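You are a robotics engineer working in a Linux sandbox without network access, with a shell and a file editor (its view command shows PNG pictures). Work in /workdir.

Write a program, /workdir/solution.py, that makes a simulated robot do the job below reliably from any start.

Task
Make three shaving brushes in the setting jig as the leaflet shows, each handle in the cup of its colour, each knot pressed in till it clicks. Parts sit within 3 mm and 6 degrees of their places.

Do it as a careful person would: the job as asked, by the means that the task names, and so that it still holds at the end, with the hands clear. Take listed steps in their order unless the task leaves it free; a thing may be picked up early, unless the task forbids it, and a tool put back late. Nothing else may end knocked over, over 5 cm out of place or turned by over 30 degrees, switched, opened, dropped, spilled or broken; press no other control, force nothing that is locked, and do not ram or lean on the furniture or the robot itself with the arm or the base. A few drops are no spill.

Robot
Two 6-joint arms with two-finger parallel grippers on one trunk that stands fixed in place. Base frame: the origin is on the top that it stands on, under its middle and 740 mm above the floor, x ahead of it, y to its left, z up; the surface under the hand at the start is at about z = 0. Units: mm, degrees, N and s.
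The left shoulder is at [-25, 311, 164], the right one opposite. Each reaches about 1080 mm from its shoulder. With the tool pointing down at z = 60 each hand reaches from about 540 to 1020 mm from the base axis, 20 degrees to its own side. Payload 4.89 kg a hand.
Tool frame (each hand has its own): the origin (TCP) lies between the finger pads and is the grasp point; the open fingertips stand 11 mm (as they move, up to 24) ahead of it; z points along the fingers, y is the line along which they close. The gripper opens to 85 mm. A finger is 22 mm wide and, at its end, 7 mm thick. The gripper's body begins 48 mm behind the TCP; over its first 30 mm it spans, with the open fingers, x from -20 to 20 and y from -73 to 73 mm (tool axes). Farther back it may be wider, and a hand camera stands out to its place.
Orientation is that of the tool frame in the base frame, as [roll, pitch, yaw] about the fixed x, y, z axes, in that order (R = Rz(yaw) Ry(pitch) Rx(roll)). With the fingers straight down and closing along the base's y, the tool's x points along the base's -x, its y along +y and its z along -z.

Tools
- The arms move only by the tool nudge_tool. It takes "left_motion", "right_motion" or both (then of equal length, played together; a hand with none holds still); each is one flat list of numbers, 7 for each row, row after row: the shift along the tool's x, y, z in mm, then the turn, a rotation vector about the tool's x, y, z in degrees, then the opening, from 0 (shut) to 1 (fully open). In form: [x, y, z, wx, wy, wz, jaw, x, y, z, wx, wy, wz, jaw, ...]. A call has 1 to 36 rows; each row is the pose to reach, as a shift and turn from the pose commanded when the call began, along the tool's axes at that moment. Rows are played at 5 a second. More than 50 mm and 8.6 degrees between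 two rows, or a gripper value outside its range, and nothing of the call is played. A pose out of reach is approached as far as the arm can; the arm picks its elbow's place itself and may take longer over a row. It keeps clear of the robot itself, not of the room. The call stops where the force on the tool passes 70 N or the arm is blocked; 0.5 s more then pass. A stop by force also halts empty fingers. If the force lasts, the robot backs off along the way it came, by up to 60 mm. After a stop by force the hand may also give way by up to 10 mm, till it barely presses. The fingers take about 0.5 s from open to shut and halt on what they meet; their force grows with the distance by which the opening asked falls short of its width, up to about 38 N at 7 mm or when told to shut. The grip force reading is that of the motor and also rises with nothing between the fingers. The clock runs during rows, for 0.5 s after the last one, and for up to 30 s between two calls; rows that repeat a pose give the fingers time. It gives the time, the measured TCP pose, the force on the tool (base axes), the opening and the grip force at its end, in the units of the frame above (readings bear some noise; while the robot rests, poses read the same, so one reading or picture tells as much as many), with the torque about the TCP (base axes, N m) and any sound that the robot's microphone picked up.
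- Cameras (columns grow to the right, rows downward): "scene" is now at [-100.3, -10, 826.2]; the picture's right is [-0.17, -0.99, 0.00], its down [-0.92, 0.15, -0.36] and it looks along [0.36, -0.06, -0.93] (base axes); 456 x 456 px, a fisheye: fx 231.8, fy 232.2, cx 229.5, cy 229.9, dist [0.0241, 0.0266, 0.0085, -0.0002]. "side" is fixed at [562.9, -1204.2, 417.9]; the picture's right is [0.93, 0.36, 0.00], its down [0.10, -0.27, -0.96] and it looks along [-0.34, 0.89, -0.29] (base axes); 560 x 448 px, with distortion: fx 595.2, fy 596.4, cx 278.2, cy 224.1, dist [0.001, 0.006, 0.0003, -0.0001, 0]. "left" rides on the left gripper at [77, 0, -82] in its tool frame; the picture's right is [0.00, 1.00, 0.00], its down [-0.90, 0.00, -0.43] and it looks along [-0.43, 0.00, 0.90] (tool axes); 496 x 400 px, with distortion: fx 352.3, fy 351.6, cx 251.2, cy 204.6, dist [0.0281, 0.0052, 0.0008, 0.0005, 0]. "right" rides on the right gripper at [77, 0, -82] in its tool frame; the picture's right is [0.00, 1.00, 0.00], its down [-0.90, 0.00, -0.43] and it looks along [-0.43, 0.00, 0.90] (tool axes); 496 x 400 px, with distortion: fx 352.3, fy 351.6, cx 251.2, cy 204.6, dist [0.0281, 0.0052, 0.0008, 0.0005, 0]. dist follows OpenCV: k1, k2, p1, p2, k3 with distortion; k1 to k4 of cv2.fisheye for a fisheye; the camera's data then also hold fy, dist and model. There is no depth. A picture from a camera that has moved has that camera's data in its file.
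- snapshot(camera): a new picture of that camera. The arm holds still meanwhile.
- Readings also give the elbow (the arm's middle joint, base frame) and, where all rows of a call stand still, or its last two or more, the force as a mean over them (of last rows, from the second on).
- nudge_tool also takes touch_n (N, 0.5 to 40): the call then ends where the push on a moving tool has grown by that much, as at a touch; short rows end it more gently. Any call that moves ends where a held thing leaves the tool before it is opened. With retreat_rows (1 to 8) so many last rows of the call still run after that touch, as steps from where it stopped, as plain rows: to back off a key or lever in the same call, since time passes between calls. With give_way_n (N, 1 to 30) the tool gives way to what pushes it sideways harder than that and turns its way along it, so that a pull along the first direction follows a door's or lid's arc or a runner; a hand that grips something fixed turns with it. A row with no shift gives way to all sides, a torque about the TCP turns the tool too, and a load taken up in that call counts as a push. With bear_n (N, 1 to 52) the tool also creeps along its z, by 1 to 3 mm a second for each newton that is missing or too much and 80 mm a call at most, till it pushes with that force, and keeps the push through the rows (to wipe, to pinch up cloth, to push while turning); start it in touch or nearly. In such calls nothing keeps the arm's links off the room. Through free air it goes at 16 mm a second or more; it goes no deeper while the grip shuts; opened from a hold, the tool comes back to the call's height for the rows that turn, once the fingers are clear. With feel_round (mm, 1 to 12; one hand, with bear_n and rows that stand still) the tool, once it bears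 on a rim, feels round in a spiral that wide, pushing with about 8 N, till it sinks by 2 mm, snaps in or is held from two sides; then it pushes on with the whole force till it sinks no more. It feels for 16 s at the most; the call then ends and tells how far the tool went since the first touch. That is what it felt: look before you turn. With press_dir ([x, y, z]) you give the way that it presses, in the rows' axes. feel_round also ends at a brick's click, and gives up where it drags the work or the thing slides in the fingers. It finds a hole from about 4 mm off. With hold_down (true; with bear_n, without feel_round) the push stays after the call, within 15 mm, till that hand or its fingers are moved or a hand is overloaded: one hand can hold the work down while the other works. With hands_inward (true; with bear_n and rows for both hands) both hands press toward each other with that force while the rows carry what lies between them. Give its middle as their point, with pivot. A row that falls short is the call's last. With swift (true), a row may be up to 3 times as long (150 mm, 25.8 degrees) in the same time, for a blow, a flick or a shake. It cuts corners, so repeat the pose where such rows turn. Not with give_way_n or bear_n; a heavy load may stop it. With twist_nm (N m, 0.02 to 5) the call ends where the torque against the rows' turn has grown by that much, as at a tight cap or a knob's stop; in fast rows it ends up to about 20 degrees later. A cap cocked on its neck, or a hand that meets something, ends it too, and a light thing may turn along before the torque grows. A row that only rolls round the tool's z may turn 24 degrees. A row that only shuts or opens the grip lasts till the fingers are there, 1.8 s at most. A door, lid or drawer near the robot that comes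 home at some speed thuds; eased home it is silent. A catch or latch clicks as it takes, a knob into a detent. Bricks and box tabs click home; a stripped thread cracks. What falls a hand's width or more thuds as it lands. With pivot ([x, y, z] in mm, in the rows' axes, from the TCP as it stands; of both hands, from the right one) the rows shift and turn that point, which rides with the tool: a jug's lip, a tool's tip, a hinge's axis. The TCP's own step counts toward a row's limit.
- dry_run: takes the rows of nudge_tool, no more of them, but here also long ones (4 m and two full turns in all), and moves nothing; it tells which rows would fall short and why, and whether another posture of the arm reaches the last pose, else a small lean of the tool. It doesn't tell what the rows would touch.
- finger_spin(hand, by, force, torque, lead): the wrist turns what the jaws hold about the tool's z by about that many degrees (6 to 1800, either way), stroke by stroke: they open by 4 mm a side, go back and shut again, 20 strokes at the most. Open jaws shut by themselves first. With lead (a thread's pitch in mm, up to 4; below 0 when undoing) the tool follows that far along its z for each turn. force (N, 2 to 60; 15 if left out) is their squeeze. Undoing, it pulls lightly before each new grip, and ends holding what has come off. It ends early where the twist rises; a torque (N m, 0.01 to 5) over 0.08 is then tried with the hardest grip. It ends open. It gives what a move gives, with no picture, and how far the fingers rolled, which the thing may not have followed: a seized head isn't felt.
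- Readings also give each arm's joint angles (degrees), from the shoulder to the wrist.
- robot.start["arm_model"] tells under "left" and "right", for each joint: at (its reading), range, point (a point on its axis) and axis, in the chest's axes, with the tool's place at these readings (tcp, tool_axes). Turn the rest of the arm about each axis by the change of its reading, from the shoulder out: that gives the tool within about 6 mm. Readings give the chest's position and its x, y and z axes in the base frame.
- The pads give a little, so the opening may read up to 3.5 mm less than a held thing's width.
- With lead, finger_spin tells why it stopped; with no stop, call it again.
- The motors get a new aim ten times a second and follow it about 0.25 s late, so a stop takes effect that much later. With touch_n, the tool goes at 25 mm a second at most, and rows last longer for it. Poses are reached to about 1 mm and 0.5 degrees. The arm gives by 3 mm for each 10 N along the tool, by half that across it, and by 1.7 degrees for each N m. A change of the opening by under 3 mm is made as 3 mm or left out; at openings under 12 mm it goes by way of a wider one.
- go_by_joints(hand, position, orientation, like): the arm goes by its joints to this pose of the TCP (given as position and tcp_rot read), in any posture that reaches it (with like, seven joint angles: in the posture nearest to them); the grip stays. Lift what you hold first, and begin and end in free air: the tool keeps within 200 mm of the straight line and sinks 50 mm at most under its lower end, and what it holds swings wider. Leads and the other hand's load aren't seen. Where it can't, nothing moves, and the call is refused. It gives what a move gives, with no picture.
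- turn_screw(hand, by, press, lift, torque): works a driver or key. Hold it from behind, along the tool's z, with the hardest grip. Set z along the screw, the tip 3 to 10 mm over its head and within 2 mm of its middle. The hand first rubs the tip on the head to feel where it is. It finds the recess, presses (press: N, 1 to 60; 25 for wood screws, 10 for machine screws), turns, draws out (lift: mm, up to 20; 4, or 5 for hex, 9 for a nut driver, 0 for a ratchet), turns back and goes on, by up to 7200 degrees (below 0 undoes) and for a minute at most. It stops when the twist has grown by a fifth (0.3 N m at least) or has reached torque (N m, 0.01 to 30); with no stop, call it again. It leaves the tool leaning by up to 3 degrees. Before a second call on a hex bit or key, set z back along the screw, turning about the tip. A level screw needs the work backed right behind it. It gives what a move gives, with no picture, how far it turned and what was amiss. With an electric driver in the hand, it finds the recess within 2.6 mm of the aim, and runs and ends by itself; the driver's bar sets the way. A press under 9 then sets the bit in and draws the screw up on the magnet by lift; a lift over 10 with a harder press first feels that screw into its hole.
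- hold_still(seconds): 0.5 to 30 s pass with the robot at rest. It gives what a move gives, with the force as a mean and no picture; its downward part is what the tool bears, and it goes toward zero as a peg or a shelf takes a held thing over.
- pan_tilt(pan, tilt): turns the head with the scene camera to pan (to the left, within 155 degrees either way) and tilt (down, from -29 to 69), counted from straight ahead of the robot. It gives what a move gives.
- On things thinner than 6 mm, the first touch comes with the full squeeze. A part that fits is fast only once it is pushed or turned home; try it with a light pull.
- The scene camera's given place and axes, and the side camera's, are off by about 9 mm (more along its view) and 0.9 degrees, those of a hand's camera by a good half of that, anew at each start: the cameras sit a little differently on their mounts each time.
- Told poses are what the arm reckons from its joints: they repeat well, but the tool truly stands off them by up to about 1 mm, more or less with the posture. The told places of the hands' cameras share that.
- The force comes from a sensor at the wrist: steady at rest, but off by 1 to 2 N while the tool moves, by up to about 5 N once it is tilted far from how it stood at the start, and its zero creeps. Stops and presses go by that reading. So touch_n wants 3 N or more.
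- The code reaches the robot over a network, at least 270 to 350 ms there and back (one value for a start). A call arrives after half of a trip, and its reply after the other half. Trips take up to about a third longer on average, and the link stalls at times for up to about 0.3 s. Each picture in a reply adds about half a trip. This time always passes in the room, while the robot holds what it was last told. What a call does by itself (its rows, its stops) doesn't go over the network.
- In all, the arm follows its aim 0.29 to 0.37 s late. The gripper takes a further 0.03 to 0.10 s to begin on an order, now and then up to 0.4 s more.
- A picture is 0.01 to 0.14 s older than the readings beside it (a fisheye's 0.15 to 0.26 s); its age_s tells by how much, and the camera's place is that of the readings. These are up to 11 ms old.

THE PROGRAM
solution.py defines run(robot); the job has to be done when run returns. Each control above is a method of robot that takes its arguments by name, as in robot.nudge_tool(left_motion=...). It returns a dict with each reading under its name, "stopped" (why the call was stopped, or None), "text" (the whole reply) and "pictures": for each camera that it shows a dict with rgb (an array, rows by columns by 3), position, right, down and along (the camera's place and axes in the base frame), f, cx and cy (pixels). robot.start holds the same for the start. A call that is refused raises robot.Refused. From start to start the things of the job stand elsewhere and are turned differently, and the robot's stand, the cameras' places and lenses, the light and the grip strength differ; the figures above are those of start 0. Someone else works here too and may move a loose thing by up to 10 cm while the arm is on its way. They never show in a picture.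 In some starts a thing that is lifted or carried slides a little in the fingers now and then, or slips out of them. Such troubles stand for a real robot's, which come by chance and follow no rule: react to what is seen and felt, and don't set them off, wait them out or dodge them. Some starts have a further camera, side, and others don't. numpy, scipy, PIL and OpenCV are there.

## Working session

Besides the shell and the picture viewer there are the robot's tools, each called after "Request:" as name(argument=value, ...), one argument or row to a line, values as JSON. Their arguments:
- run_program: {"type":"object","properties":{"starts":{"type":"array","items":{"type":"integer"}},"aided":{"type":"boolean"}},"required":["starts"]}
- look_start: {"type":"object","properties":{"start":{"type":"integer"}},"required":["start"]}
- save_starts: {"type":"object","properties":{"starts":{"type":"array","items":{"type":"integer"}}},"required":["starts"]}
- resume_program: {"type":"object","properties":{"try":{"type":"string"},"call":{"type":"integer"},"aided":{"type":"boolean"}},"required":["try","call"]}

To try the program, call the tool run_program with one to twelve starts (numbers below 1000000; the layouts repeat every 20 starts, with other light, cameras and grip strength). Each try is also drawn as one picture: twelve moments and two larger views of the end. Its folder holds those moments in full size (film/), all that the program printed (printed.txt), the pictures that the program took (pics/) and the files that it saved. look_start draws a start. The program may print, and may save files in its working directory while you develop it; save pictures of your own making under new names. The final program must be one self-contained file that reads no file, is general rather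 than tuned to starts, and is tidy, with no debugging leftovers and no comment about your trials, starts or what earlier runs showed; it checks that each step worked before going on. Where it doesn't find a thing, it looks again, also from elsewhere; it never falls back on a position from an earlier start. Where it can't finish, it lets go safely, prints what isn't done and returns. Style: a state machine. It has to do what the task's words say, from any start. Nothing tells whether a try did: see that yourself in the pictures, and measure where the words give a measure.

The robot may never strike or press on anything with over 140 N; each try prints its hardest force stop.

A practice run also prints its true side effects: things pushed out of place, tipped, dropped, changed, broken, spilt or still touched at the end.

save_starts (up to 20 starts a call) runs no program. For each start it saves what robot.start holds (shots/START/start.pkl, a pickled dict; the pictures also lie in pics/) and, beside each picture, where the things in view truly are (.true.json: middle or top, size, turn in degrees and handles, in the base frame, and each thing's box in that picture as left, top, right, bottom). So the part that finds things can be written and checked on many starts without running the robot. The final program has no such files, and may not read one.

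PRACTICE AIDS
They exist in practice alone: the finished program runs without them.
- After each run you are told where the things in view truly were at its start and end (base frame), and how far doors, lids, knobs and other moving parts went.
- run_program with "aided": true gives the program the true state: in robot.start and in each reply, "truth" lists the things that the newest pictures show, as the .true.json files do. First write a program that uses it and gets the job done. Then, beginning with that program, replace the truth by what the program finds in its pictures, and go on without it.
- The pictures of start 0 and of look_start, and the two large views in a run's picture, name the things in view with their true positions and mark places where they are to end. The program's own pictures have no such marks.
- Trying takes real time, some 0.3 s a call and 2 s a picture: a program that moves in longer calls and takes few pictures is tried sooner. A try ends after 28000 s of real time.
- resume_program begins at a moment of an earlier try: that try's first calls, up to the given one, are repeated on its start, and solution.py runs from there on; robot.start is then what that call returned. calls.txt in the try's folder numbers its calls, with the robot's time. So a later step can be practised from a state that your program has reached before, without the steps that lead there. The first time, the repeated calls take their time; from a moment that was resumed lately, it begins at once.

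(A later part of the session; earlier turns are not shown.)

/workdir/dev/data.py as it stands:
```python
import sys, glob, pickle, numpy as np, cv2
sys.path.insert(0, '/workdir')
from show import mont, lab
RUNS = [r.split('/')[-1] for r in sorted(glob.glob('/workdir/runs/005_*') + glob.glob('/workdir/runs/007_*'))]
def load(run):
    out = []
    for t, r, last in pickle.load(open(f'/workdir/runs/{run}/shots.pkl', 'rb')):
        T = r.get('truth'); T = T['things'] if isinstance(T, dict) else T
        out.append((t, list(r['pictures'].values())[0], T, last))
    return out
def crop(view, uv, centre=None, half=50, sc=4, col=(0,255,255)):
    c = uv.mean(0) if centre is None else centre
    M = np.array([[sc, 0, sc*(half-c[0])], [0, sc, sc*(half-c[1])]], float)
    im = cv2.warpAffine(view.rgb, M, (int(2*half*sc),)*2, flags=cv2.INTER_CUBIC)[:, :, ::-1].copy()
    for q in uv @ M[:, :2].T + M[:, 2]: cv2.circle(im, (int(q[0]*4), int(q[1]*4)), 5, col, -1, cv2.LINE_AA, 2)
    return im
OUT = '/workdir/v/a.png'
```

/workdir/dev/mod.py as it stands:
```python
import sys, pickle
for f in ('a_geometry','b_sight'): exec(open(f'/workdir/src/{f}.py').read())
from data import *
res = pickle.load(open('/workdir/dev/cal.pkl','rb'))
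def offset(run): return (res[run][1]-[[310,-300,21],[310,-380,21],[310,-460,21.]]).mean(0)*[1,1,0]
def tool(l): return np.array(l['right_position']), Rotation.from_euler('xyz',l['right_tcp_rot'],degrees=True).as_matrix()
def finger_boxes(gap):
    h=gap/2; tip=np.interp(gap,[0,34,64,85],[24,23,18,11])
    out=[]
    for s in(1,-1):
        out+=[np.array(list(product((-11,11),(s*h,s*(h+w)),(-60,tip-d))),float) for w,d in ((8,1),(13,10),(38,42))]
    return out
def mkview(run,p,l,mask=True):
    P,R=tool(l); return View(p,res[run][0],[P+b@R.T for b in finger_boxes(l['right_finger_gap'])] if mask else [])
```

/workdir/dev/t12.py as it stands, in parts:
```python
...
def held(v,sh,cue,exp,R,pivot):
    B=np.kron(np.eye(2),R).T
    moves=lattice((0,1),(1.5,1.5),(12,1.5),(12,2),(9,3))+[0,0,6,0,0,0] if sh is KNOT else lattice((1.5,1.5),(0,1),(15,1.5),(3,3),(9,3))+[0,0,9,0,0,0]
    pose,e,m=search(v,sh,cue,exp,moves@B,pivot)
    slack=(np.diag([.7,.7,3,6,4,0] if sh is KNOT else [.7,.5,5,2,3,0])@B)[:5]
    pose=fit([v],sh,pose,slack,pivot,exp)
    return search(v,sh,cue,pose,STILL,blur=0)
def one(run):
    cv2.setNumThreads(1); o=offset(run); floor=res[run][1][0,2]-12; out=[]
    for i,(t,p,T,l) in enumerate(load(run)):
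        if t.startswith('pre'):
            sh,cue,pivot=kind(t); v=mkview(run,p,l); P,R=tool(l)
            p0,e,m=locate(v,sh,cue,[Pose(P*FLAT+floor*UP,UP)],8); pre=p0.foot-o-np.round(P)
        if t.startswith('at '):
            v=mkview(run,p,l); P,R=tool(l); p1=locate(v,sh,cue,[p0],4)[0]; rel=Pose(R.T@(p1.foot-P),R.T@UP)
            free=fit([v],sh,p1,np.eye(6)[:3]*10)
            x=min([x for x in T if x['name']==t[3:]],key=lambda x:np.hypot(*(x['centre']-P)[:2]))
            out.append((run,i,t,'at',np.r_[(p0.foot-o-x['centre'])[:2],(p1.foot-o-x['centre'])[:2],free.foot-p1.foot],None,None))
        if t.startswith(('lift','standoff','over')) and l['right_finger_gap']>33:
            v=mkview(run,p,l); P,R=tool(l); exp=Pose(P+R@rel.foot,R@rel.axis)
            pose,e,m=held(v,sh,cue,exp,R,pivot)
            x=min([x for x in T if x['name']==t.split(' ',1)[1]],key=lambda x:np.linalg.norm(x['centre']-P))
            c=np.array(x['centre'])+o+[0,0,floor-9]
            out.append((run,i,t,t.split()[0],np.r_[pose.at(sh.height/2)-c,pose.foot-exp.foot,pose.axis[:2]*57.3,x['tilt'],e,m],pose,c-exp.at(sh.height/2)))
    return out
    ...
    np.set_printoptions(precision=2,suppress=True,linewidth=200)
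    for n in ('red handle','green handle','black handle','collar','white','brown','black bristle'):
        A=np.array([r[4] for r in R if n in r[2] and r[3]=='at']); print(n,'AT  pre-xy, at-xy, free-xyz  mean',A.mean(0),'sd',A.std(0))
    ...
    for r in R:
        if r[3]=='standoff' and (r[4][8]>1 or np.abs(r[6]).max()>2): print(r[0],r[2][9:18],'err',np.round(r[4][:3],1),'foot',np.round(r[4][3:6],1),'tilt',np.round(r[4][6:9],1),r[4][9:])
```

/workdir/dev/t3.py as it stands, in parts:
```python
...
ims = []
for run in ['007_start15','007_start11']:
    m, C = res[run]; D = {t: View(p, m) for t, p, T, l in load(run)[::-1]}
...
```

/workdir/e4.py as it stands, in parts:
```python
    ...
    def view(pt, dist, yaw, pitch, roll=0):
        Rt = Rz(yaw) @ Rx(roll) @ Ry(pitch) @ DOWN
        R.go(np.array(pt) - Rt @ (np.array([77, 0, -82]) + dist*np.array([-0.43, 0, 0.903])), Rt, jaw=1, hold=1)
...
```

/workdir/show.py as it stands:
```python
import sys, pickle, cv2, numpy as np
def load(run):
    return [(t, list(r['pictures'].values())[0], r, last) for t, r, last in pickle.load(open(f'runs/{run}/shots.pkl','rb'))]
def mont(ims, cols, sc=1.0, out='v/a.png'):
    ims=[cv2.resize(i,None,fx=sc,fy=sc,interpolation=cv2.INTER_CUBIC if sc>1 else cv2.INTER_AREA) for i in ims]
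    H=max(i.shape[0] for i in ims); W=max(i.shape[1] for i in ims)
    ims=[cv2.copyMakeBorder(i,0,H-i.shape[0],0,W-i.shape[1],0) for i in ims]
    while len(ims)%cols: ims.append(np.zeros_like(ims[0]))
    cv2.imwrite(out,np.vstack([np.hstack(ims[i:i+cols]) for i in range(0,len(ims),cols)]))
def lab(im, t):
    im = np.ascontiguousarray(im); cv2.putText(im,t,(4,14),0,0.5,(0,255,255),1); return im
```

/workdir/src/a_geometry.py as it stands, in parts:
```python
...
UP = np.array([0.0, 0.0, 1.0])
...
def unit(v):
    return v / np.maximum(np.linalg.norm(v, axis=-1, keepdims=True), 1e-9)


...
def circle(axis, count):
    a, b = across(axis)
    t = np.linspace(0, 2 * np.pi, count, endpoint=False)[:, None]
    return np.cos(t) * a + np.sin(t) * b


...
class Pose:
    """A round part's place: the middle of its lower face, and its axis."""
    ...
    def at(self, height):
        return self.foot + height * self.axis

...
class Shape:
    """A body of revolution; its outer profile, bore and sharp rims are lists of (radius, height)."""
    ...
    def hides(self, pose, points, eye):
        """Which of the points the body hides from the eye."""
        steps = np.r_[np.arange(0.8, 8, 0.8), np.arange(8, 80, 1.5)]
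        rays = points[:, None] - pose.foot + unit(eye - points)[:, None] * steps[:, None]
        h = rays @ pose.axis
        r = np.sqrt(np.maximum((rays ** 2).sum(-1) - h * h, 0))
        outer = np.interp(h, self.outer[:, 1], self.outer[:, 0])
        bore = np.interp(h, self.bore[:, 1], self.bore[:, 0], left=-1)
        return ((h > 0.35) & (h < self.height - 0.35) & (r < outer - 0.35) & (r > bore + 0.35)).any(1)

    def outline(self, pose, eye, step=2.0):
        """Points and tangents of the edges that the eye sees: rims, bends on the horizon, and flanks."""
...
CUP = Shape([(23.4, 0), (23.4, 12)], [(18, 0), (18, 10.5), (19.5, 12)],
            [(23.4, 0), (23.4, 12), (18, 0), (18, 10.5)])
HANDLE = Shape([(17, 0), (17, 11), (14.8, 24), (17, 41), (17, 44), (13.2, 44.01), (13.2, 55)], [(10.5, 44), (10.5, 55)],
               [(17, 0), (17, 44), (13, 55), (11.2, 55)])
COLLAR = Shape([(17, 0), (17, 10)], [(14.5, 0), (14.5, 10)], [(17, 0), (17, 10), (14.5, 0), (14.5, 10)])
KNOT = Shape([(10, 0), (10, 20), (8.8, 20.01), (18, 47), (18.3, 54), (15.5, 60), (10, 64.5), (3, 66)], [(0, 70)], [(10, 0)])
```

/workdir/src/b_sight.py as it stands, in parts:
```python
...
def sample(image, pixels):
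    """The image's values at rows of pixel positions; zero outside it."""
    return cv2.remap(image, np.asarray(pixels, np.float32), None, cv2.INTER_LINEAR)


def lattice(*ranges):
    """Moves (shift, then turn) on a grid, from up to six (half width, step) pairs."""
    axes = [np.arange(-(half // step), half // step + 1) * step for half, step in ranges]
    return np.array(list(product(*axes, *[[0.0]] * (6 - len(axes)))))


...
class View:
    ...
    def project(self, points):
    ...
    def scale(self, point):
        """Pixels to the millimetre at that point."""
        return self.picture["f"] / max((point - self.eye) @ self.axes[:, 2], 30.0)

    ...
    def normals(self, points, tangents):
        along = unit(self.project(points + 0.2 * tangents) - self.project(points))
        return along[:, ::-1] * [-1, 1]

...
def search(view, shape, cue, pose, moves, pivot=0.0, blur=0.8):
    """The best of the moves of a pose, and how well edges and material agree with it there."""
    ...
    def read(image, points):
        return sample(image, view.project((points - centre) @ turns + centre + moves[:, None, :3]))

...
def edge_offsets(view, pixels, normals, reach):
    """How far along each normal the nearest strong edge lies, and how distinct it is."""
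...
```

```bash
cd /workdir/dev && cat > t13.py <<'E'
from mod import *
acc={}
for run in RUNS:
    o=offset(run); floor=res[run][1][0,2]-12
    for i,(t,p,T,l) in enumerate(load(run)):
        if 'knot' not in t or t.startswith(('done','over','search')): continue
        P,R=tool(l); v=mkview(run,p,l)
        x=[x for x in T if x['name']==t.split(' ',1)[1]]
        if not x or x[0]['tilt']: continue
        if t.startswith(('pre','at')): pose=Pose(np.r_[x[0]['centre'][:2],floor]+o,UP); rel=R.T@(pose.foot-P), R.T@UP
        else: pose=Pose(P+R@rel[0],R@rel[1])
        pts,tan=KNOT.outline(pose,v.eye,1.5); uv=v.project(pts); n=v.normals(pts,tan); s=v.scale(pose.at(30))
        h=(pts-pose.foot)@pose.axis; rad=unit(pts-pose.foot-h[:,None]*pose.axis)
        sg=np.sign(((uv-v.project(pose.at(40)))*n).sum(1)); n=n*sg[:,None]
        d,w=edge_offsets(v,uv,n,2.5*s)
        for hh,dd,ww in zip(h,d/s,w):
            if ww>.3: acc.setdefault((t.split()[0].replace('lift','standoff'),t.split()[1]),[]).append((hh,dd))
for k in sorted(acc):
    A=np.array(acc[k]); out=[]
    for a,b in[(-1,.1),(.1,8),(8,19),(19,24),(24,32),(32,40),(40,48),(48,55),(55,61),(61,67)]:
        d=A[(A[:,0]>a)&(A[:,0]<=b),1]; out.append(f'{np.median(d):5.2f}/{np.std(d):.1f}' if len(d)>15 else '    -    ')
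    print(f'{k[0]:9s}{k[1]:6s}',*out)
E
python t13.py
```

```text
at       black  -1.28/1.0 -0.21/0.6  0.65/0.4  0.54/1.0  0.09/0.5 -0.46/0.4 -1.11/0.5 -0.37/0.8  0.12/1.0 -0.29/1.6
at       brown  -1.49/1.0 -0.19/0.6  0.70/0.3  0.57/1.0  0.08/0.7 -0.40/0.3 -1.04/0.5 -0.39/0.9  0.15/1.0  0.41/1.6
at       white  -1.64/0.9 -0.20/0.6  0.69/0.4  0.62/0.7  0.03/0.8 -0.37/0.6 -1.06/0.6 -0.31/1.0  0.27/1.1  0.53/1.8
pre      black  -1.80/1.1  0.32/0.5  0.75/0.4  1.08/1.0  0.91/0.7  0.64/1.0 -1.15/1.2 -0.86/1.0 -0.28/0.8     -    
pre      brown  -1.73/1.1  0.31/0.4  0.81/0.3  0.90/0.6  0.87/0.5  0.66/0.6 -1.12/1.1 -0.76/0.9 -0.28/0.9     -    
pre      white  -1.81/1.1  0.35/0.4  0.85/0.3  0.88/0.3  0.79/0.3  0.61/0.4 -0.95/1.0 -1.01/1.1 -0.24/1.1     -    
standoff black  -0.25/0.4 -0.21/0.4 -0.18/0.5  1.02/0.9  0.33/0.6 -0.28/0.5 -1.17/0.7 -2.12/0.8 -0.52/1.0 -0.15/1.2
standoff brown  -0.21/0.3 -0.18/0.3 -0.14/0.4  0.80/1.2  0.28/0.6 -0.29/0.6 -1.17/0.7 -2.17/0.7 -0.36/1.0 -0.58/1.3
standoff white  -0.17/0.3 -0.17/0.3 -0.09/0.6  0.71/0.7  0.18/0.9 -0.36/0.7 -1.12/0.7 -2.09/0.6 -0.25/1.1 -0.02/1.2
```

```bash
cd /workdir/dev && python - <<'E'
s=open('../src/a_geometry.py').read()
i=s.index('KNOT = Shape')
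s=s[:i]+'''KNOT = Shape([(10.2, 0), (10.2, 22), (16, 44), (17.5, 54), (15.5, 60), (10, 64.5), (3, 66)], [(0, 70)], [])
PLUG = Shape([(9.85, 0), (9.85, 21), (15, 40)], [(0, 70)], [(9.85, 0)])
'''
open('../src/a_geometry.py','w').write(s)
s=open('t12.py').read()
s=s.replace("    pose,e,m=search(v,sh,cue,exp,moves@B,pivot)\n    slack=(np.diag([.7,.7,3,6,4,0] if sh is KNOT","    sh=PLUG if sh is KNOT else sh\n    pose,e,m=search(v,sh,cue,exp,moves@B,pivot)\n    slack=(np.diag([.7,.7,1,6,4,0] if sh is PLUG").replace("(12,1.5),(12,2),(9,3))+[0,0,6,0,0,0]","(1.5,1.5),(14,1.5),(9,1.5))")
s=s.replace("print(r[0],r[2][9:18]","'knot' in r[2] and print(r[0],r[2][9:18]").replace("for n in ('red handle','green handle','black handle','collar',","for n in (")
s=s.replace("x=min([x for x in T if x['name']==t[3:]],key=lambda x:np.hypot(*(x['centre']-P)[:2]))","x=min([x for x in T if x['name']==t[3:]],key=lambda x:np.hypot(*(x['centre']-P)[:2])); true=Pose(R.T@(np.r_[x['centre'][:2],floor]+o-P),R.T@UP)")
s=s.replace("pose.foot-exp.foot","pose.foot-P-R@true.foot")
open('t12.py','w').write(s)
E
python t12.py
```

```text
white AT  pre-xy, at-xy, free-xyz  mean [-0.12 -0.25  0.44 -0.08 -0.27  0.01  0.48] sd [0.31 0.23 0.88 0.35 0.46 0.06 0.77]
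    standoff 12 foot-exp,tilt mean [ 0.26  0.08  0.05 -0.09  0.07] sd [0.41 0.29 0.26 0.68 0.35] max [1.04 0.67 0.63 1.99 0.58] e,m min [0.71 0.2 ]
    over 12 foot-exp,tilt mean [ 1.38  0.18  0.33 -1.18  0.09] sd [4.87 0.34 0.82 4.99 0.33] max [11.83  0.82  1.76 11.79  0.63] e,m min [0.48 0.11]
brown AT  pre-xy, at-xy, free-xyz  mean [-0.08 -0.05  0.24 -0.06 -0.25  0.01  0.41] sd [0.26 0.28 0.26 0.27 0.41 0.04 0.73]
    standoff 16 foot-exp,tilt mean [ 0.1   0.05 -0.07 -0.08  0.06] sd [0.43 0.32 0.27 0.4  0.26] max [1.18 0.64 0.64 1.17 0.7 ] e,m min [0.65 0.27]
    over 15 foot-exp,tilt mean [-0.97  0.16 -0.02  1.07  0.02] sd [2.74 0.27 0.4  2.97 0.26] max [9.14 0.57 0.94 9.7  0.51] e,m min [0.51 0.14]
black bristle AT  pre-xy, at-xy, free-xyz  mean [ 0.07 -0.16  0.33 -0.07 -0.22  0.    0.41] sd [0.31 0.32 0.32 0.34 0.35 0.02 0.63]
    standoff 17 foot-exp,tilt mean [ 0.28 -0.11 -0.2  -0.13 -0.02] sd [0.32 0.52 0.29 0.22 0.31] max [0.84 1.02 0.95 0.7  0.84] e,m min [0.81 0.27]
    over 16 foot-exp,tilt mean [ 0.3   0.14 -0.07 -0.01 -0.09] sd [0.33 0.48 0.17 0.28 0.32] max [0.85 1.1  0.41 0.6  0.91] e,m min [0.75 0.15]
005_start3 white bri err [ 0.5 -0.3 -0.7] foot [ 0.8 -9.3  2. ] tilt [-1.1  8.9  9. ] [0.79 0.46]
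005_start4 white bri err [1.9 0.1 0.8] foot [-0.5  0.2  0.5] tilt [ 3.4 -0.8  0. ] [0.66 0.32]
005_start8 brown bri err [ 1.  -0.4 -0.4] foot [ 1.3 -4.6  1. ] tilt [0.3 5.4 6. ] [0.95 0.35]
007_start12 white bri err [-0.3  0.4 -0.3] foot [0.9 4.3 0.7] tilt [-0.8 -4.5  5. ] [0.88 0.35]
007_start18 white bri err [ 2.3 -0.2 -0.1] foot [0.  0.2 0.4] tilt [ 3.9 -0.7  0. ] [0.68 0.32]
```

```bash
cd /workdir/dev && cat > t14.py <<'E'
from mod import *
HOME={'red handle':[(250,-180)],'green handle':[(320,-180)],'black handle':[(390,-180)],'brass collar':[(250,-105),(320,-105),(390,-105)]}
for run in RUNS:
    seen=set(); prev={}
    for i,(t,p,T,l) in enumerate(load(run)):
        for x in T:
            n=x['name']; c=tuple(x['centre'][:2])
            if n in HOME and x['foot_top_z'][0]<10.5 and x['tilt']==0:
                if min(np.hypot(c[0]-h[0],c[1]-h[1]) for h in HOME[n])>15 and (n,c) not in seen and c[1]>-290:
                    seen.add((n,c)); print(run,i,t,l['time_s'],n,c,'last seen at home:',{k[1]:v for k,v in prev.items() if k[0]==n})
                elif c in HOME[n]: prev[n,c]=(i,t)
E
python t14.py; cat ../runs/007_start13/calls.txt | sed -n 1,3p | cut -c1-200; python - <<'E'
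import pickle
s=pickle.load(open('/workdir/shots/0/start.pkl','rb'))
print(s['arm_model']['right'])
E
```

```text
005_start1 24 pre black handle 101.0 black handle (460.0, -119.0) last seen at home: {(390.0, -180.0): (23, 'done red handle')}
005_start2 18 pre red handle 72.7 red handle (229.0, -266.0) last seen at home: {(250.0, -180.0): (17, 'done green handle')}
007_start13 30 pre brass collar 121.0 brass collar (305.0, -38.0) last seen at home: {(250.0, -105.0): (29, 'lost'), (320.0, -105.0): (29, 'lost'), (390.0, -105.0): (29, 'lost')}
007_start13 31 pre brass collar 123.0 brass collar (310.0, -32.0) last seen at home: {(250.0, -105.0): (29, 'lost'), (320.0, -105.0): (30, 'pre brass collar'), (390.0, -105.0): (30, 'pre brass collar')}
007_start19 18 pre red handle 75.6 red handle (210.0, -141.0) last seen at home: {(250.0, -180.0): (17, 'done green handle')}
007_start20 12 pre green handle 47.2 green handle (347.0, -193.0) last seen at home: {(320.0, -180.0): (11, 'cal')}
1 2.0 s nudge_tool
2 3.3 s nudge_tool
3 4.7 s nudge_tool
{'at': [-72.35, -7.92, 0.0, 100.86, 92.96, 90.0, -72.34], 'range': [[-170.0, 170.0], [-95.0, 112.0], [0.0, 0.0], [2.0, 164.0], [-66.0, 273.0], [-170.0, 170.0], [-175.0, 175.0]], 'point': [[60.0, -420.0, 0.0], [191.5, -378.2, 0.0], [191.5, -378.2, 0.0], [48.9, -362.1, 421.0], [167.6, -735.1, 400.8], [288.6, -696.6, 400.8], [318.9, -792.0, 300.9]], 'axis': [[0.0, 0.0, 1.0], [0.9529, 0.3031, 0.0], [0.0, 0.0, 0.0], [0.9529, 0.3031, 0.0], [-0.9529, -0.3031, 0.0], [-0.3031, 0.953, -0.0003], [0.0001, -0.0003, -1.0]], 'slides': [False, False, False, False, False, False, False], 'tcp': [318.9, -792.0, 158.8], 'tool_axes': [[-1.0, 0.0003, -0.0001], [0.0003, 1.0, -0.0003], [0.0001, -0.0003, -1.0]]}
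```

```bash
cd /workdir/dev && cat > t15.py <<'E'
from mod import *
run='007_start15'; S=load(run); ims=[]; o=offset(run)
for k,(y0,y1) in ((0,(-680,-480)),(1,(-530,-230))):
    t,p,T,l=S[k]; v=mkview(run,p,l); s=2.2
    x=np.arange(190,450,1/s); y=np.arange(y0,y1,1/s)
    Q=o+[0,0,res[run][1][0,2]]+x[:,None,None]*np.array([1,0,0])+y[None,:,None]*np.array([0,1,0])
    im=sample(p['rgb'],v.project(Q))[...,::-1].copy(); ov=im.copy()
    for a in range(200,450,20): cv2.line(ov,(0,int((a-190)*s)),(999,int((a-190)*s)),(255,255,0)); cv2.putText(im,str(a),(0,int((a-190)*s)),0,.35,(0,0,255))
    for a in range(-680,-230,20): cv2.line(ov,(int((a-y0)*s),0),(int((a-y0)*s),999),(255,255,0)); cv2.putText(im,str(-a),(int((a-y0)*s)-10,10),0,.35,(0,0,255))
    ims.append(cv2.addWeighted(im,.8,ov,.2,0))
cv2.imwrite(OUT,np.hstack(ims))
E
python t15.py
```

```text
(no output)
```

View /workdir/v/a.png

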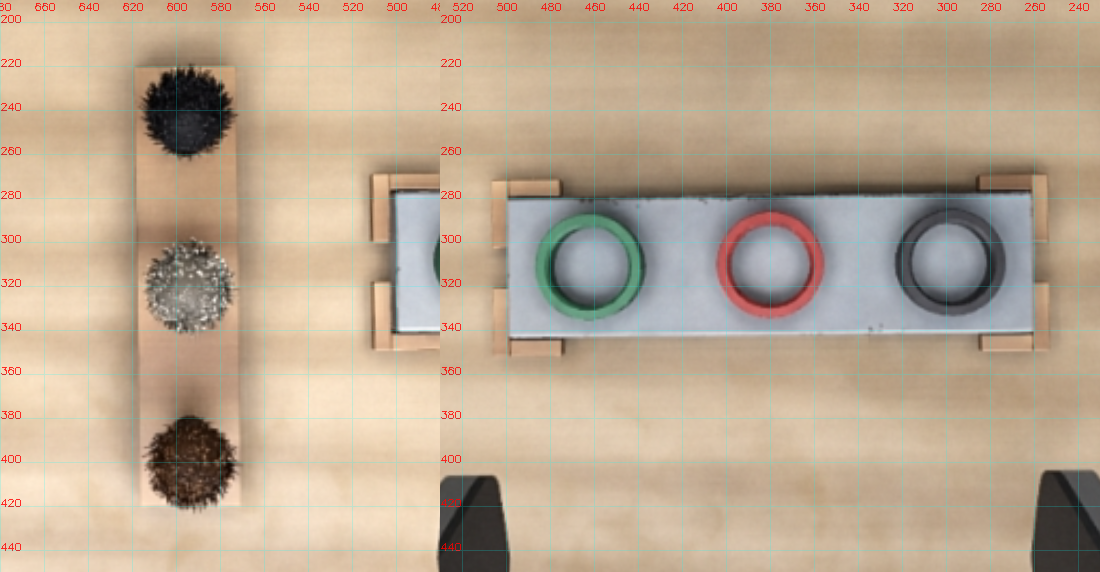

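```bash
cd /workdir/dev && cat >> ../src/a_geometry.py <<'E'
NECK = Shape([(13.2, 44), (13.2, 55)], [(10.5, 44), (10.5, 55)], [(13, 55), (11.2, 55)])
E
python - <<'E'
s=open('../src/a_geometry.py').read()
s=s.replace("((h > 0.35) & (h < self.height","((h > self.outer[0, 1] + 0.35) & (h < self.height")
open('../src/a_geometry.py','w').write(s)
E
cat > t16.py <<'E'
from mod import *
np.set_printoptions(precision=2,suppress=True,linewidth=200)
out={}; ims=[]
for run in RUNS[8:]:
    C=res[run][1]; o=offset(run)
    for i,(t,p,T,l) in enumerate(load(run)):
        if not t.startswith(('standoff','done')): continue
        P,R=tool(l); v=mkview(run,p,l); k=np.argmin(np.abs(C[:,1]-P[1])); col=('black','red','green')[k]
        if run=='007_start13' and col=='black': continue
        what=t.split()[0]+' '+t.split()[-1]; pose=Pose(C[k],UP)
        if what=='standoff handle': L=[('cup',CUP,col,0)]
        elif what in('done handle','standoff collar'): L=[('handle',HANDLE,col,0),('neck',NECK,col,0)]
        elif what in('done collar','standoff knot'): L=[('neck',NECK,col,0),('collar',COLLAR,'brass',44)]
        else: L=[('knot',KNOT,'bristle',44),('collar',COLLAR,'brass',44)]
        for n,sh,cue,h in L:
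            q,e,m=search(v,sh,cue,Pose(pose.at(h),UP),lattice((3,.5),(3,.5)),blur=.3); q=fit([v],sh,q,SLIDE); q,e,m=search(v,sh,cue,q,STILL,blur=0)
            out.setdefault((what,n,col),[]).append([*(q.foot-C[k])[:2],e,m])
            if what=='standoff knot' and n=='neck' and col=='black': ims.append(crop(v,v.project(sh.outline(q,v.eye,4)[0]),None,50,2.5))
for k,A in sorted(out.items()):
    A=np.array(A); print(f'{str(k):45s}',len(A),'mean',A[:,:2].mean(0),'sd',A[:,:2].std(0),'min e,m',A[:,2:].min(0),'med',np.median(A[:,2:],0))
for col in('black','red','green'):
    a,b,c=[np.array(out[k+(col,)])[:,:2] for k in(('done handle','handle'),('standoff collar','handle'),('standoff collar','neck'))]; print(col,'done-standoff',(a-b).mean(0),(a-b).std(0),'handle-neck',(b-c).mean(0),(b-c).std(0))
mont(ims,6,1,OUT)
E
python t16.py
```

```text
Traceback (most recent call last):
  File "/workdir/dev/t16.py", line 18, in <module>
    if what=='standoff knot' and n=='neck' and col=='black': ims.append(crop(v,v.project(sh.outline(q,v.eye,4)[0]),None,50,2.5))
                                                                        ~~~~^^^^^^^^^^^^^^^^^^^^^^^^^^^^^^^^^^^^^^^^^^^^^^^^^^^
  File "/workdir/dev/data.py", line 14, in crop
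    im = cv2.warpAffine(view.rgb, M, (int(2*half*sc),)*2, flags=cv2.INTER_CUBIC)[:, :, ::-1].copy()
                        ^^^^^^^^
AttributeError: 'View' object has no attribute 'rgb'
```

View /workdir/v/a.png

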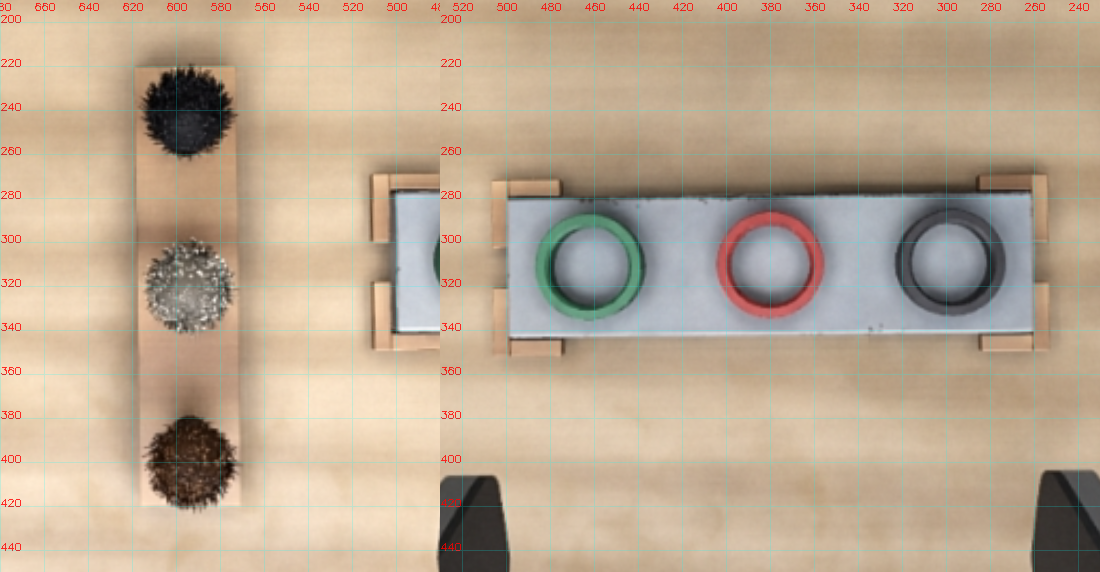

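```bash
cd /workdir/dev && sed -i "s/cv2.warpAffine(view.rgb,/cv2.warpAffine(view.picture['rgb'],/" data.py && python t16.py
```

```text
('done collar', 'collar', 'black')            11 mean [ 0.67 -0.35] sd [1.09 0.45] min e,m [0.8  0.04] med [0.85 0.1 ]
('done collar', 'collar', 'green')            12 mean [-0.08 -0.28] sd [0.51 0.31] min e,m [0.79 0.12] med [0.86 0.18]
('done collar', 'collar', 'red')              12 mean [ 0.5 -0.2] sd [0.43 0.21] min e,m [0.76 0.09] med [0.82 0.14]
('done collar', 'neck', 'black')              11 mean [-1.49 -0.29] sd [1.   0.43] min e,m [ 0.83 -0.01] med [0.9  0.08]
('done collar', 'neck', 'green')              12 mean [-0.84 -0.33] sd [0.98 0.65] min e,m [0.84 0.16] med [0.9 0.3]
('done collar', 'neck', 'red')                12 mean [-0.31 -0.14] sd [1.12 0.32] min e,m [0.86 0.1 ] med [0.9  0.28]
('done handle', 'handle', 'black')            11 mean [ 0.29 -0.42] sd [0.75 0.68] min e,m [0.58 0.33] med [0.67 0.35]
('done handle', 'handle', 'green')            12 mean [-0.48 -0.03] sd [0.75 0.5 ] min e,m [0.6  0.38] med [0.68 0.45]
('done handle', 'handle', 'red')              12 mean [ 0.12 -0.19] sd [0.67 0.52] min e,m [0.62 0.26] med [0.7  0.38]
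('done handle', 'neck', 'black')              11 mean [-1.2  -0.43] sd [1.43 0.78] min e,m [0.69 0.21] med [0.77 0.54]
('done handle', 'neck', 'green')              12 mean [-0.66  0.01] sd [0.88 0.52] min e,m [0.75 0.37] med [0.82 0.46]
('done handle', 'neck', 'red')                12 mean [-0.58 -0.11] sd [0.98 0.47] min e,m [0.69 0.33] med [0.79 0.47]
('done knot', 'collar', 'black')              11 mean [0.14 0.12] sd [0.87 0.67] min e,m [0.44 0.17] med [0.51 0.22]
('done knot', 'collar', 'green')              12 mean [-0.41  0.24] sd [0.83 0.46] min e,m [0.4  0.22] med [0.49 0.31]
('done knot', 'collar', 'red')                12 mean [0.76 0.32] sd [1.3  0.46] min e,m [0.4  0.14] med [0.45 0.26]
('done knot', 'knot', 'black')                11 mean [-0.38 -0.22] sd [0.33 0.53] min e,m [0.35 0.53] med [0.44 0.57]
('done knot', 'knot', 'green')                12 mean [-0.19  0.06] sd [0.71 0.55] min e,m [0.56 0.56] med [0.66 0.65]
('done knot', 'knot', 'red')                  12 mean [-0.33  0.25] sd [1.14 0.43] min e,m [0.27 0.3 ] med [0.57 0.62]
('standoff collar', 'handle', 'black')        11 mean [-0.42 -0.49] sd [1.12 0.67] min e,m [0.56 0.55] med [0.65 0.58]
('standoff collar', 'handle', 'green')        12 mean [-1.96 -0.11] sd [0.87 0.57] min e,m [0.69 0.57] med [0.73 0.63]
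('standoff collar', 'handle', 'red')          12 mean [-0.96 -0.13] sd [0.94 0.39] min e,m [0.72 0.54] med [0.76 0.6 ]
('standoff collar', 'neck', 'black')          11 mean [ 0.48 -0.25] sd [0.95 0.8 ] min e,m [0.7  0.22] med [0.77 0.3 ]
('standoff collar', 'neck', 'green')          12 mean [-0.21 -0.39] sd [0.61 0.88] min e,m [0.73 0.26] med [0.78 0.29]
('standoff collar', 'neck', 'red')            12 mean [ 0.57 -0.5 ] sd [0.58 0.6 ] min e,m [0.73 0.26] med [0.81 0.29]
('standoff handle', 'cup', 'black')           11 mean [ 0.04 -0.56] sd [0.55 0.39] min e,m [0.64 0.13] med [0.73 0.49]
('standoff handle', 'cup', 'green')           12 mean [-0.37  0.04] sd [0.44 0.36] min e,m [0.83 0.87] med [0.86 0.9 ]
('standoff handle', 'cup', 'red')             12 mean [-0.37 -0.14] sd [0.26 0.33] min e,m [0.93 0.87] med [0.94 0.88]
('standoff knot', 'collar', 'black')          11 mean [-0.04 -0.46] sd [0.92 0.36] min e,m [0.84 0.71] med [0.92 0.83]
('standoff knot', 'collar', 'green')          12 mean [-0.61 -0.56] sd [0.52 0.52] min e,m [0.89 0.42] med [0.96 0.7 ]
('standoff knot', 'collar', 'red')            12 mean [ 0.11 -0.4 ] sd [0.39 0.35] min e,m [0.9  0.67] med [0.93 0.77]
('standoff knot', 'neck', 'black')            11 mean [ 0.2  -0.45] sd [0.83 0.81] min e,m [0.79 0.31] med [0.82 0.46]
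('standoff knot', 'neck', 'green')            12 mean [-0.46 -0.4 ] sd [0.45 0.41] min e,m [0.89 0.43] med [0.93 0.45]
('standoff knot', 'neck', 'red')              12 mean [ 0.49 -0.45] sd [0.7 0.3] min e,m [0.87 0.46] med [0.9  0.51]
black done-standoff [0.71 0.08] [0.72 0.4 ] handle-neck [-0.9  -0.25] [0.53 0.78]
red done-standoff [ 1.08 -0.06] [1.   0.41] handle-neck [-1.53  0.37] [0.7  0.78]
green done-standoff [1.48 0.07] [0.95 0.68] handle-neck [-1.75  0.28] [0.54 0.86]
```

```bash
cd /workdir/dev && python - <<'E'
s=open('t16.py').read()
s=s.replace("if what=='standoff knot' and n=='neck' and col=='black': ims.append(crop(v,v.project(sh.outline(q,v.eye,4)[0]),None,50,2.5))","if run in('007_start10','007_start15') and what!='standoff handle' and n in('neck','handle') and col!='red': ims.append(lab(crop(v,v.project(sh.outline(q,v.eye,3)[0]),v.project(q.at(50)),25*v.scale(q.at(50)),5.6/v.scale(q.at(50))),what+' '+n))")
s=s[:s.index('for k,A in sorted')]+'mont(ims,6,1,OUT)'
open('t17.py','w').write(s)
E
python t17.py
```

```text
(no output)
```

View /workdir/v/a.png

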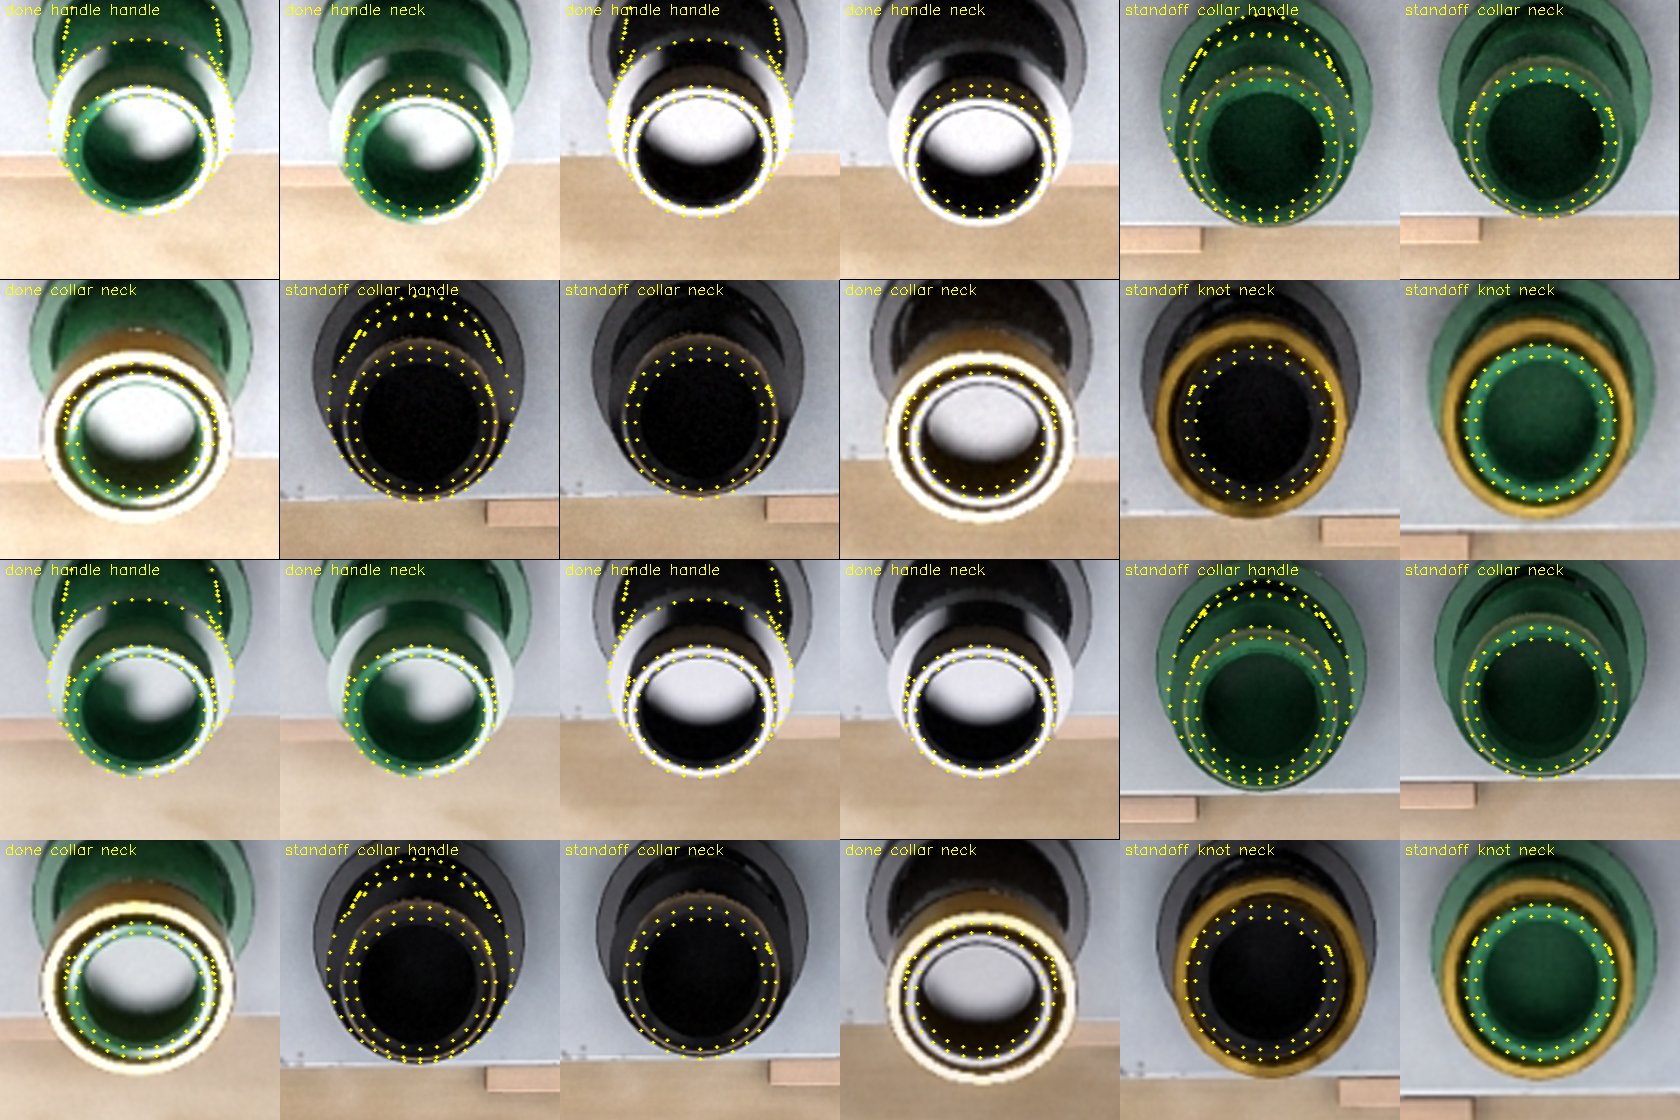

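```bash
cd /workdir/dev && cat >> ../src/b_sight.py <<'E'


def centre_of_rings(view, point, radii, reach=3.0):
    """The place near the point, on its level, round which the picture is most evenly ringed between two radii."""
    image = np.sqrt(view.picture["rgb"].astype(np.float32))
    rings = np.arange(*radii, 0.3)[:, None, None] * circle(UP, 36)
    for width in (reach, reach / 5):
        centres = point + lattice((width, width / 6), (width, width / 6))[:, :3]
        pixels = view.project(centres[:, None, None] + rings)
        steps = np.diff(sample(image, pixels.reshape(-1, 36, 2)).reshape(len(centres), -1, 36, 3), axis=1)
        steps /= np.sqrt((steps ** 2).sum(3, keepdims=True) + 0.15)
        evenness = (steps.mean(2) ** 2).sum(2).mean(1)
        point = centres[evenness.argmax()]
    return point, evenness.max()
E
cat > t18.py <<'E'
from mod import *
np.set_printoptions(precision=2,suppress=True,linewidth=220)
out={}; prof={}; ims=[]
for run in RUNS[8:]:
    C=res[run][1]; o=offset(run)
    for i,(t,p,T,l) in enumerate(load(run)):
        if not t.startswith(('standoff','done')) or t.startswith('done') and 'knot' in t: continue
        P,R=tool(l); v=mkview(run,p,l); k=np.argmin(np.abs(C[:,1]-P[1])); col=('black','red','green')[k]
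        if run=='007_start13' and col=='black': continue
        what=t.split()[0]+' '+t.split()[-1]
        h,rad=(11.5,(17,25)) if what=='standoff handle' else (54.5,(9.3,14.5))
        c,q=centre_of_rings(v,C[k]+h*UP,rad)
        out.setdefault((what,col),[]).append([*(c-C[k])[:2],q])
        if h>20:
            r=np.arange(9,18.5,.1); g=sample(np.sqrt(p['rgb'].astype(np.float32)),v.project(c+r[:,None,None]*circle(UP,72))).mean(1)
            prof.setdefault(what,[]).append(np.linalg.norm(np.diff(g,axis=0),axis=1))
for k,A in sorted(out.items()):
    A=np.array(A); print(f'{str(k):35s}',len(A),'mean',A[:,:2].mean(0),'sd',A[:,:2].std(0),'q',A[:,2].min().round(2),np.median(A[:,2]).round(2))
for col in('black','red','green'):
    a,b,c,d=[np.array(out[k,col])[:,:2] for k in('done handle','standoff collar','done collar','standoff knot')]; print(col,'done-standoff',(a-b).mean(0),(a-b).std(0),(c-d).mean(0),(c-d).std(0),'across collar step',(b-d).mean(0),(b-d).std(0))
for k,A in prof.items():
    m=np.mean(A,0); pk=[(round(9.05+.1*i,2),round(float(m[i]),2)) for i in range(2,len(m)-2) if m[i]==m[i-2:i+3].max()]; print(k,pk)
E
python t18.py
```

```text
('done collar', 'black')            11 mean [ 0.26 -0.34] sd [0.73 0.38] q 0.53 0.55
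('done collar', 'green')            12 mean [-0.27 -0.12] sd [0.45 0.28] q 0.51 0.54
('done collar', 'red')              12 mean [ 0.32 -0.15] sd [0.42 0.25] q 0.51 0.55
('done handle', 'black')            11 mean [ 0.48 -0.36] sd [0.72 0.64] q 0.36 0.4
('done handle', 'green')            12 mean [-0.14  0.08] sd [0.55 0.36] q 0.23 0.32
('done handle', 'red')              12 mean [ 0.47 -0.18] sd [0.4  0.35] q 0.29 0.39
('standoff collar', 'black')        11 mean [-0.17 -0.58] sd [0.71 0.63] q 0.35 0.39
('standoff collar', 'green')        12 mean [-0.95 -0.06] sd [0.62 0.45] q 0.31 0.37
('standoff collar', 'red')          12 mean [-0.28 -0.28] sd [0.46 0.3 ] q 0.31 0.35
('standoff handle', 'black')        11 mean [-0.65 -0.5 ] sd [0.71 0.4 ] q 0.15 0.21
('standoff handle', 'green')        12 mean [-1.01  0.07] sd [0.49 0.39] q 0.18 0.22
('standoff handle', 'red')          12 mean [-0.74 -0.12] sd [0.36 0.35] q 0.26 0.29
('standoff knot', 'black')          11 mean [-0.09 -0.48] sd [0.86 0.37] q 0.38 0.41
('standoff knot', 'green')          12 mean [-0.47 -0.38] sd [0.4  0.44] q 0.59 0.67
('standoff knot', 'red')            12 mean [ 0.08 -0.36] sd [0.37 0.23] q 0.56 0.62
black done-standoff [0.65 0.22] [0.3  0.31] [0.35 0.15] [0.21 0.19] across collar step [-0.08 -0.1 ] [0.29 0.48]
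red done-standoff [0.75 0.1 ] [0.35 0.26] [0.24 0.21] [0.34 0.32] across collar step [-0.36  0.07] [0.3  0.33]
green done-standoff [0.81 0.14] [0.38 0.36] [0.19 0.27] [0.25 0.36] across collar step [-0.48  0.32] [0.46 0.27]
done handle [(9.85, 0.36), (11.35, 0.93), (12.85, 0.7), (15.85, 0.03), (16.35, 0.03), (17.25, 0.04)]
standoff collar [(10.25, 0.67), (12.95, 0.55), (13.65, 0.45), (14.55, 0.25), (17.25, 0.03), (17.75, 0.03)]
done collar [(9.95, 0.27), (11.35, 0.77), (12.95, 1.07), (14.35, 1.13), (16.65, 0.57)]
standoff knot [(10.15, 0.55), (13.25, 0.53), (14.45, 0.73), (16.55, 0.22)]
```

```bash
cd /workdir/src && python - <<'E'
s=open('a_geometry.py').read()
i=s.index('HANDLE = Shape'); j=s.index('COLLAR = Shape')
s=s[:i]+'''HANDLE = Shape([(17, 0), (17, 11), (14.8, 24), (17, 41), (17, 44), (13.9, 44.01), (13.9, 53.9), (12.85, 55)],
               [(10.25, 44), (10.25, 54), (11.35, 55)],
               [(17, 0), (17, 44), (12.85, 55), (11.35, 55), (10.25, 54)])
'''+s[j:]
s=s[:s.index('NECK = Shape')]
s=s.replace("((h > self.outer[0, 1] + 0.35) & (h < self.height","((h > 0.35) & (h < self.height")
s=s.replace("COLLAR = Shape([(17, 0), (17, 10)], [(14.5, 0), (14.5, 10)], [(17, 0), (17, 10), (14.5, 0), (14.5, 10)])","COLLAR = Shape([(16.9, 0), (16.9, 10)], [(14.4, 0), (14.4, 10)], [(16.9, 0), (16.9, 10), (14.4, 0), (14.4, 10)])")
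open('a_geometry.py','w').write(s)
E
cd ../dev && python t11.py | grep -v "bad" ; sed -i "s/for n in ('white'/for n in ('red handle','green handle','black handle','collar','white'/" t12.py && python t12.py | grep -v over | head -14
```

```text
62.06142544746399
red handle 61 miss 0 e [0.66 0.72 0.76 0.84] m [0.46 0.48 0.52 0.92] sum [1.97 1.98 2.02 2.6 ]
    survey err mean [-0.82 -0.45] sd [0.45 0.62] max [1.71 1.34]
    pre red handle err mean [-0.15 -0.06] sd [0.33 0.27] max [0.84 0.69]
green handle 43 miss 0 e [0.74 0.76 0.78 0.82] m [0.37 0.4  0.43 0.87] sum [1.93 1.95 2.01 2.5 ]
    survey err mean [-0.09 -0.11] sd [0.46 0.42] max [1.55 1.04]
    pre green handle err mean [-0.1 -0. ] sd [0.28 0.21] max [0.63 0.5 ]
black handle 63 miss 0 e [0.64 0.66 0.7  0.8 ] m [0.09 0.12 0.3  0.58] sum [1.41 1.5  1.65 2.2 ]
    survey err mean [0.29 0.16] sd [0.44 0.47] max [1.3  1.09]
    pre black handle err mean [-0.07  0.03] sd [0.22 0.19] max [0.46 0.64]
brass collar 270 miss 0 e [0.66 0.75 0.84 0.88] m [0.22 0.37 0.44 0.78] sum [1.85 2.02 2.16 2.52]
    survey err mean [-0.46  0.13] sd [0.54 0.51] max [2.06 1.48]
    pre brass collar err mean [0.02 0.12] sd [0.78 0.49] max [3.71 1.56]
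knot 157 miss 0 e [0.   0.05 0.24 0.64] m [0.58 0.65 0.67 0.75] sum [0.79 0.86 1.17 2.01]
    survey err mean [-0.13 -0.27] sd [0.66 0.5 ] max [1.77 1.37]
    pre  err mean [0.27 0.12] sd [0.87 0.9 ] max [2.9 3.7]
red handle AT  pre-xy, at-xy, free-xyz  mean [-0.15 -0.03  0.16 -0.05 -0.1   0.    0.12] sd [0.31 0.24 0.33 0.21 0.49 0.03 0.54]
    standoff 18 foot-exp,tilt mean [ 0.38  0.07 -0.16 -0.24  0.11] sd [0.31 0.46 0.5  0.14 0.13] max [0.93 0.84 1.23 0.49 0.35] e,m min [0.52 0.7 ]
green handle AT  pre-xy, at-xy, free-xyz  mean [-0.13 -0.01  0.3  -0.   -0.36  0.    0.36] sd [0.26 0.21 0.27 0.22 0.45 0.02 0.46]
    standoff 18 foot-exp,tilt mean [ 0.45 -0.03 -0.32 -0.17  0.15] sd [0.32 0.37 0.4  0.15 0.18] max [1.09 0.75 0.98 0.39 0.4 ] e,m min [0.47 0.64]
black handle AT  pre-xy, at-xy, free-xyz  mean [-0.07  0.02  0.26  0.05 -0.19 -0.    0.22] sd [0.22 0.19 0.38 0.23 0.5  0.03 0.55]
    standoff 18 foot-exp,tilt mean [ 0.51  0.04 -0.23 -0.22  0.15] sd [0.24 0.52 0.56 0.13 0.41] max [1.11 0.88 1.35 0.43 1.74] e,m min [0.48 0.63]
collar AT  pre-xy, at-xy, free-xyz  mean [-0.22 -0.02  0.28  0.02 -0.35 -0.    0.44] sd [0.57 0.51 0.3  0.29 0.44 0.03 0.57]
    standoff 51 foot-exp,tilt mean [ 0.07 -0.03  0.26 -0.29  0.17] sd [0.27 0.41 0.49 0.49 0.39] max [0.68 0.85 1.6  1.25 1.05] e,m min [0.74 0.38]
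white AT  pre-xy, at-xy, free-xyz  mean [-0.12 -0.25  0.44 -0.08 -0.27  0.01  0.48] sd [0.31 0.23 0.88 0.35 0.46 0.06 0.77]
    standoff 12 foot-exp,tilt mean [ 0.26  0.08  0.05 -0.09  0.07] sd [0.41 0.29 0.26 0.68 0.35] max [1.04 0.67 0.63 1.99 0.58] e,m min [0.71 0.2 ]
brown AT  pre-xy, at-xy, free-xyz  mean [-0.08 -0.05  0.24 -0.06 -0.25  0.01  0.41] sd [0.26 0.28 0.26 0.27 0.41 0.04 0.73]
    standoff 16 foot-exp,tilt mean [ 0.1   0.05 -0.07 -0.08  0.06] sd [0.43 0.32 0.27 0.4  0.26] max [1.18 0.64 0.64 1.17 0.7 ] e,m min [0.65 0.27]
black bristle AT  pre-xy, at-xy, free-xyz  mean [ 0.07 -0.16  0.33 -0.07 -0.22  0.    0.41] sd [0.31 0.32 0.32 0.34 0.35 0.02 0.63]
    standoff 17 foot-exp,tilt mean [ 0.28 -0.11 -0.2  -0.13 -0.02] sd [0.32 0.52 0.29 0.22 0.31] max [0.84 1.02 0.95 0.7  0.84] e,m min [0.81 0.27]
```

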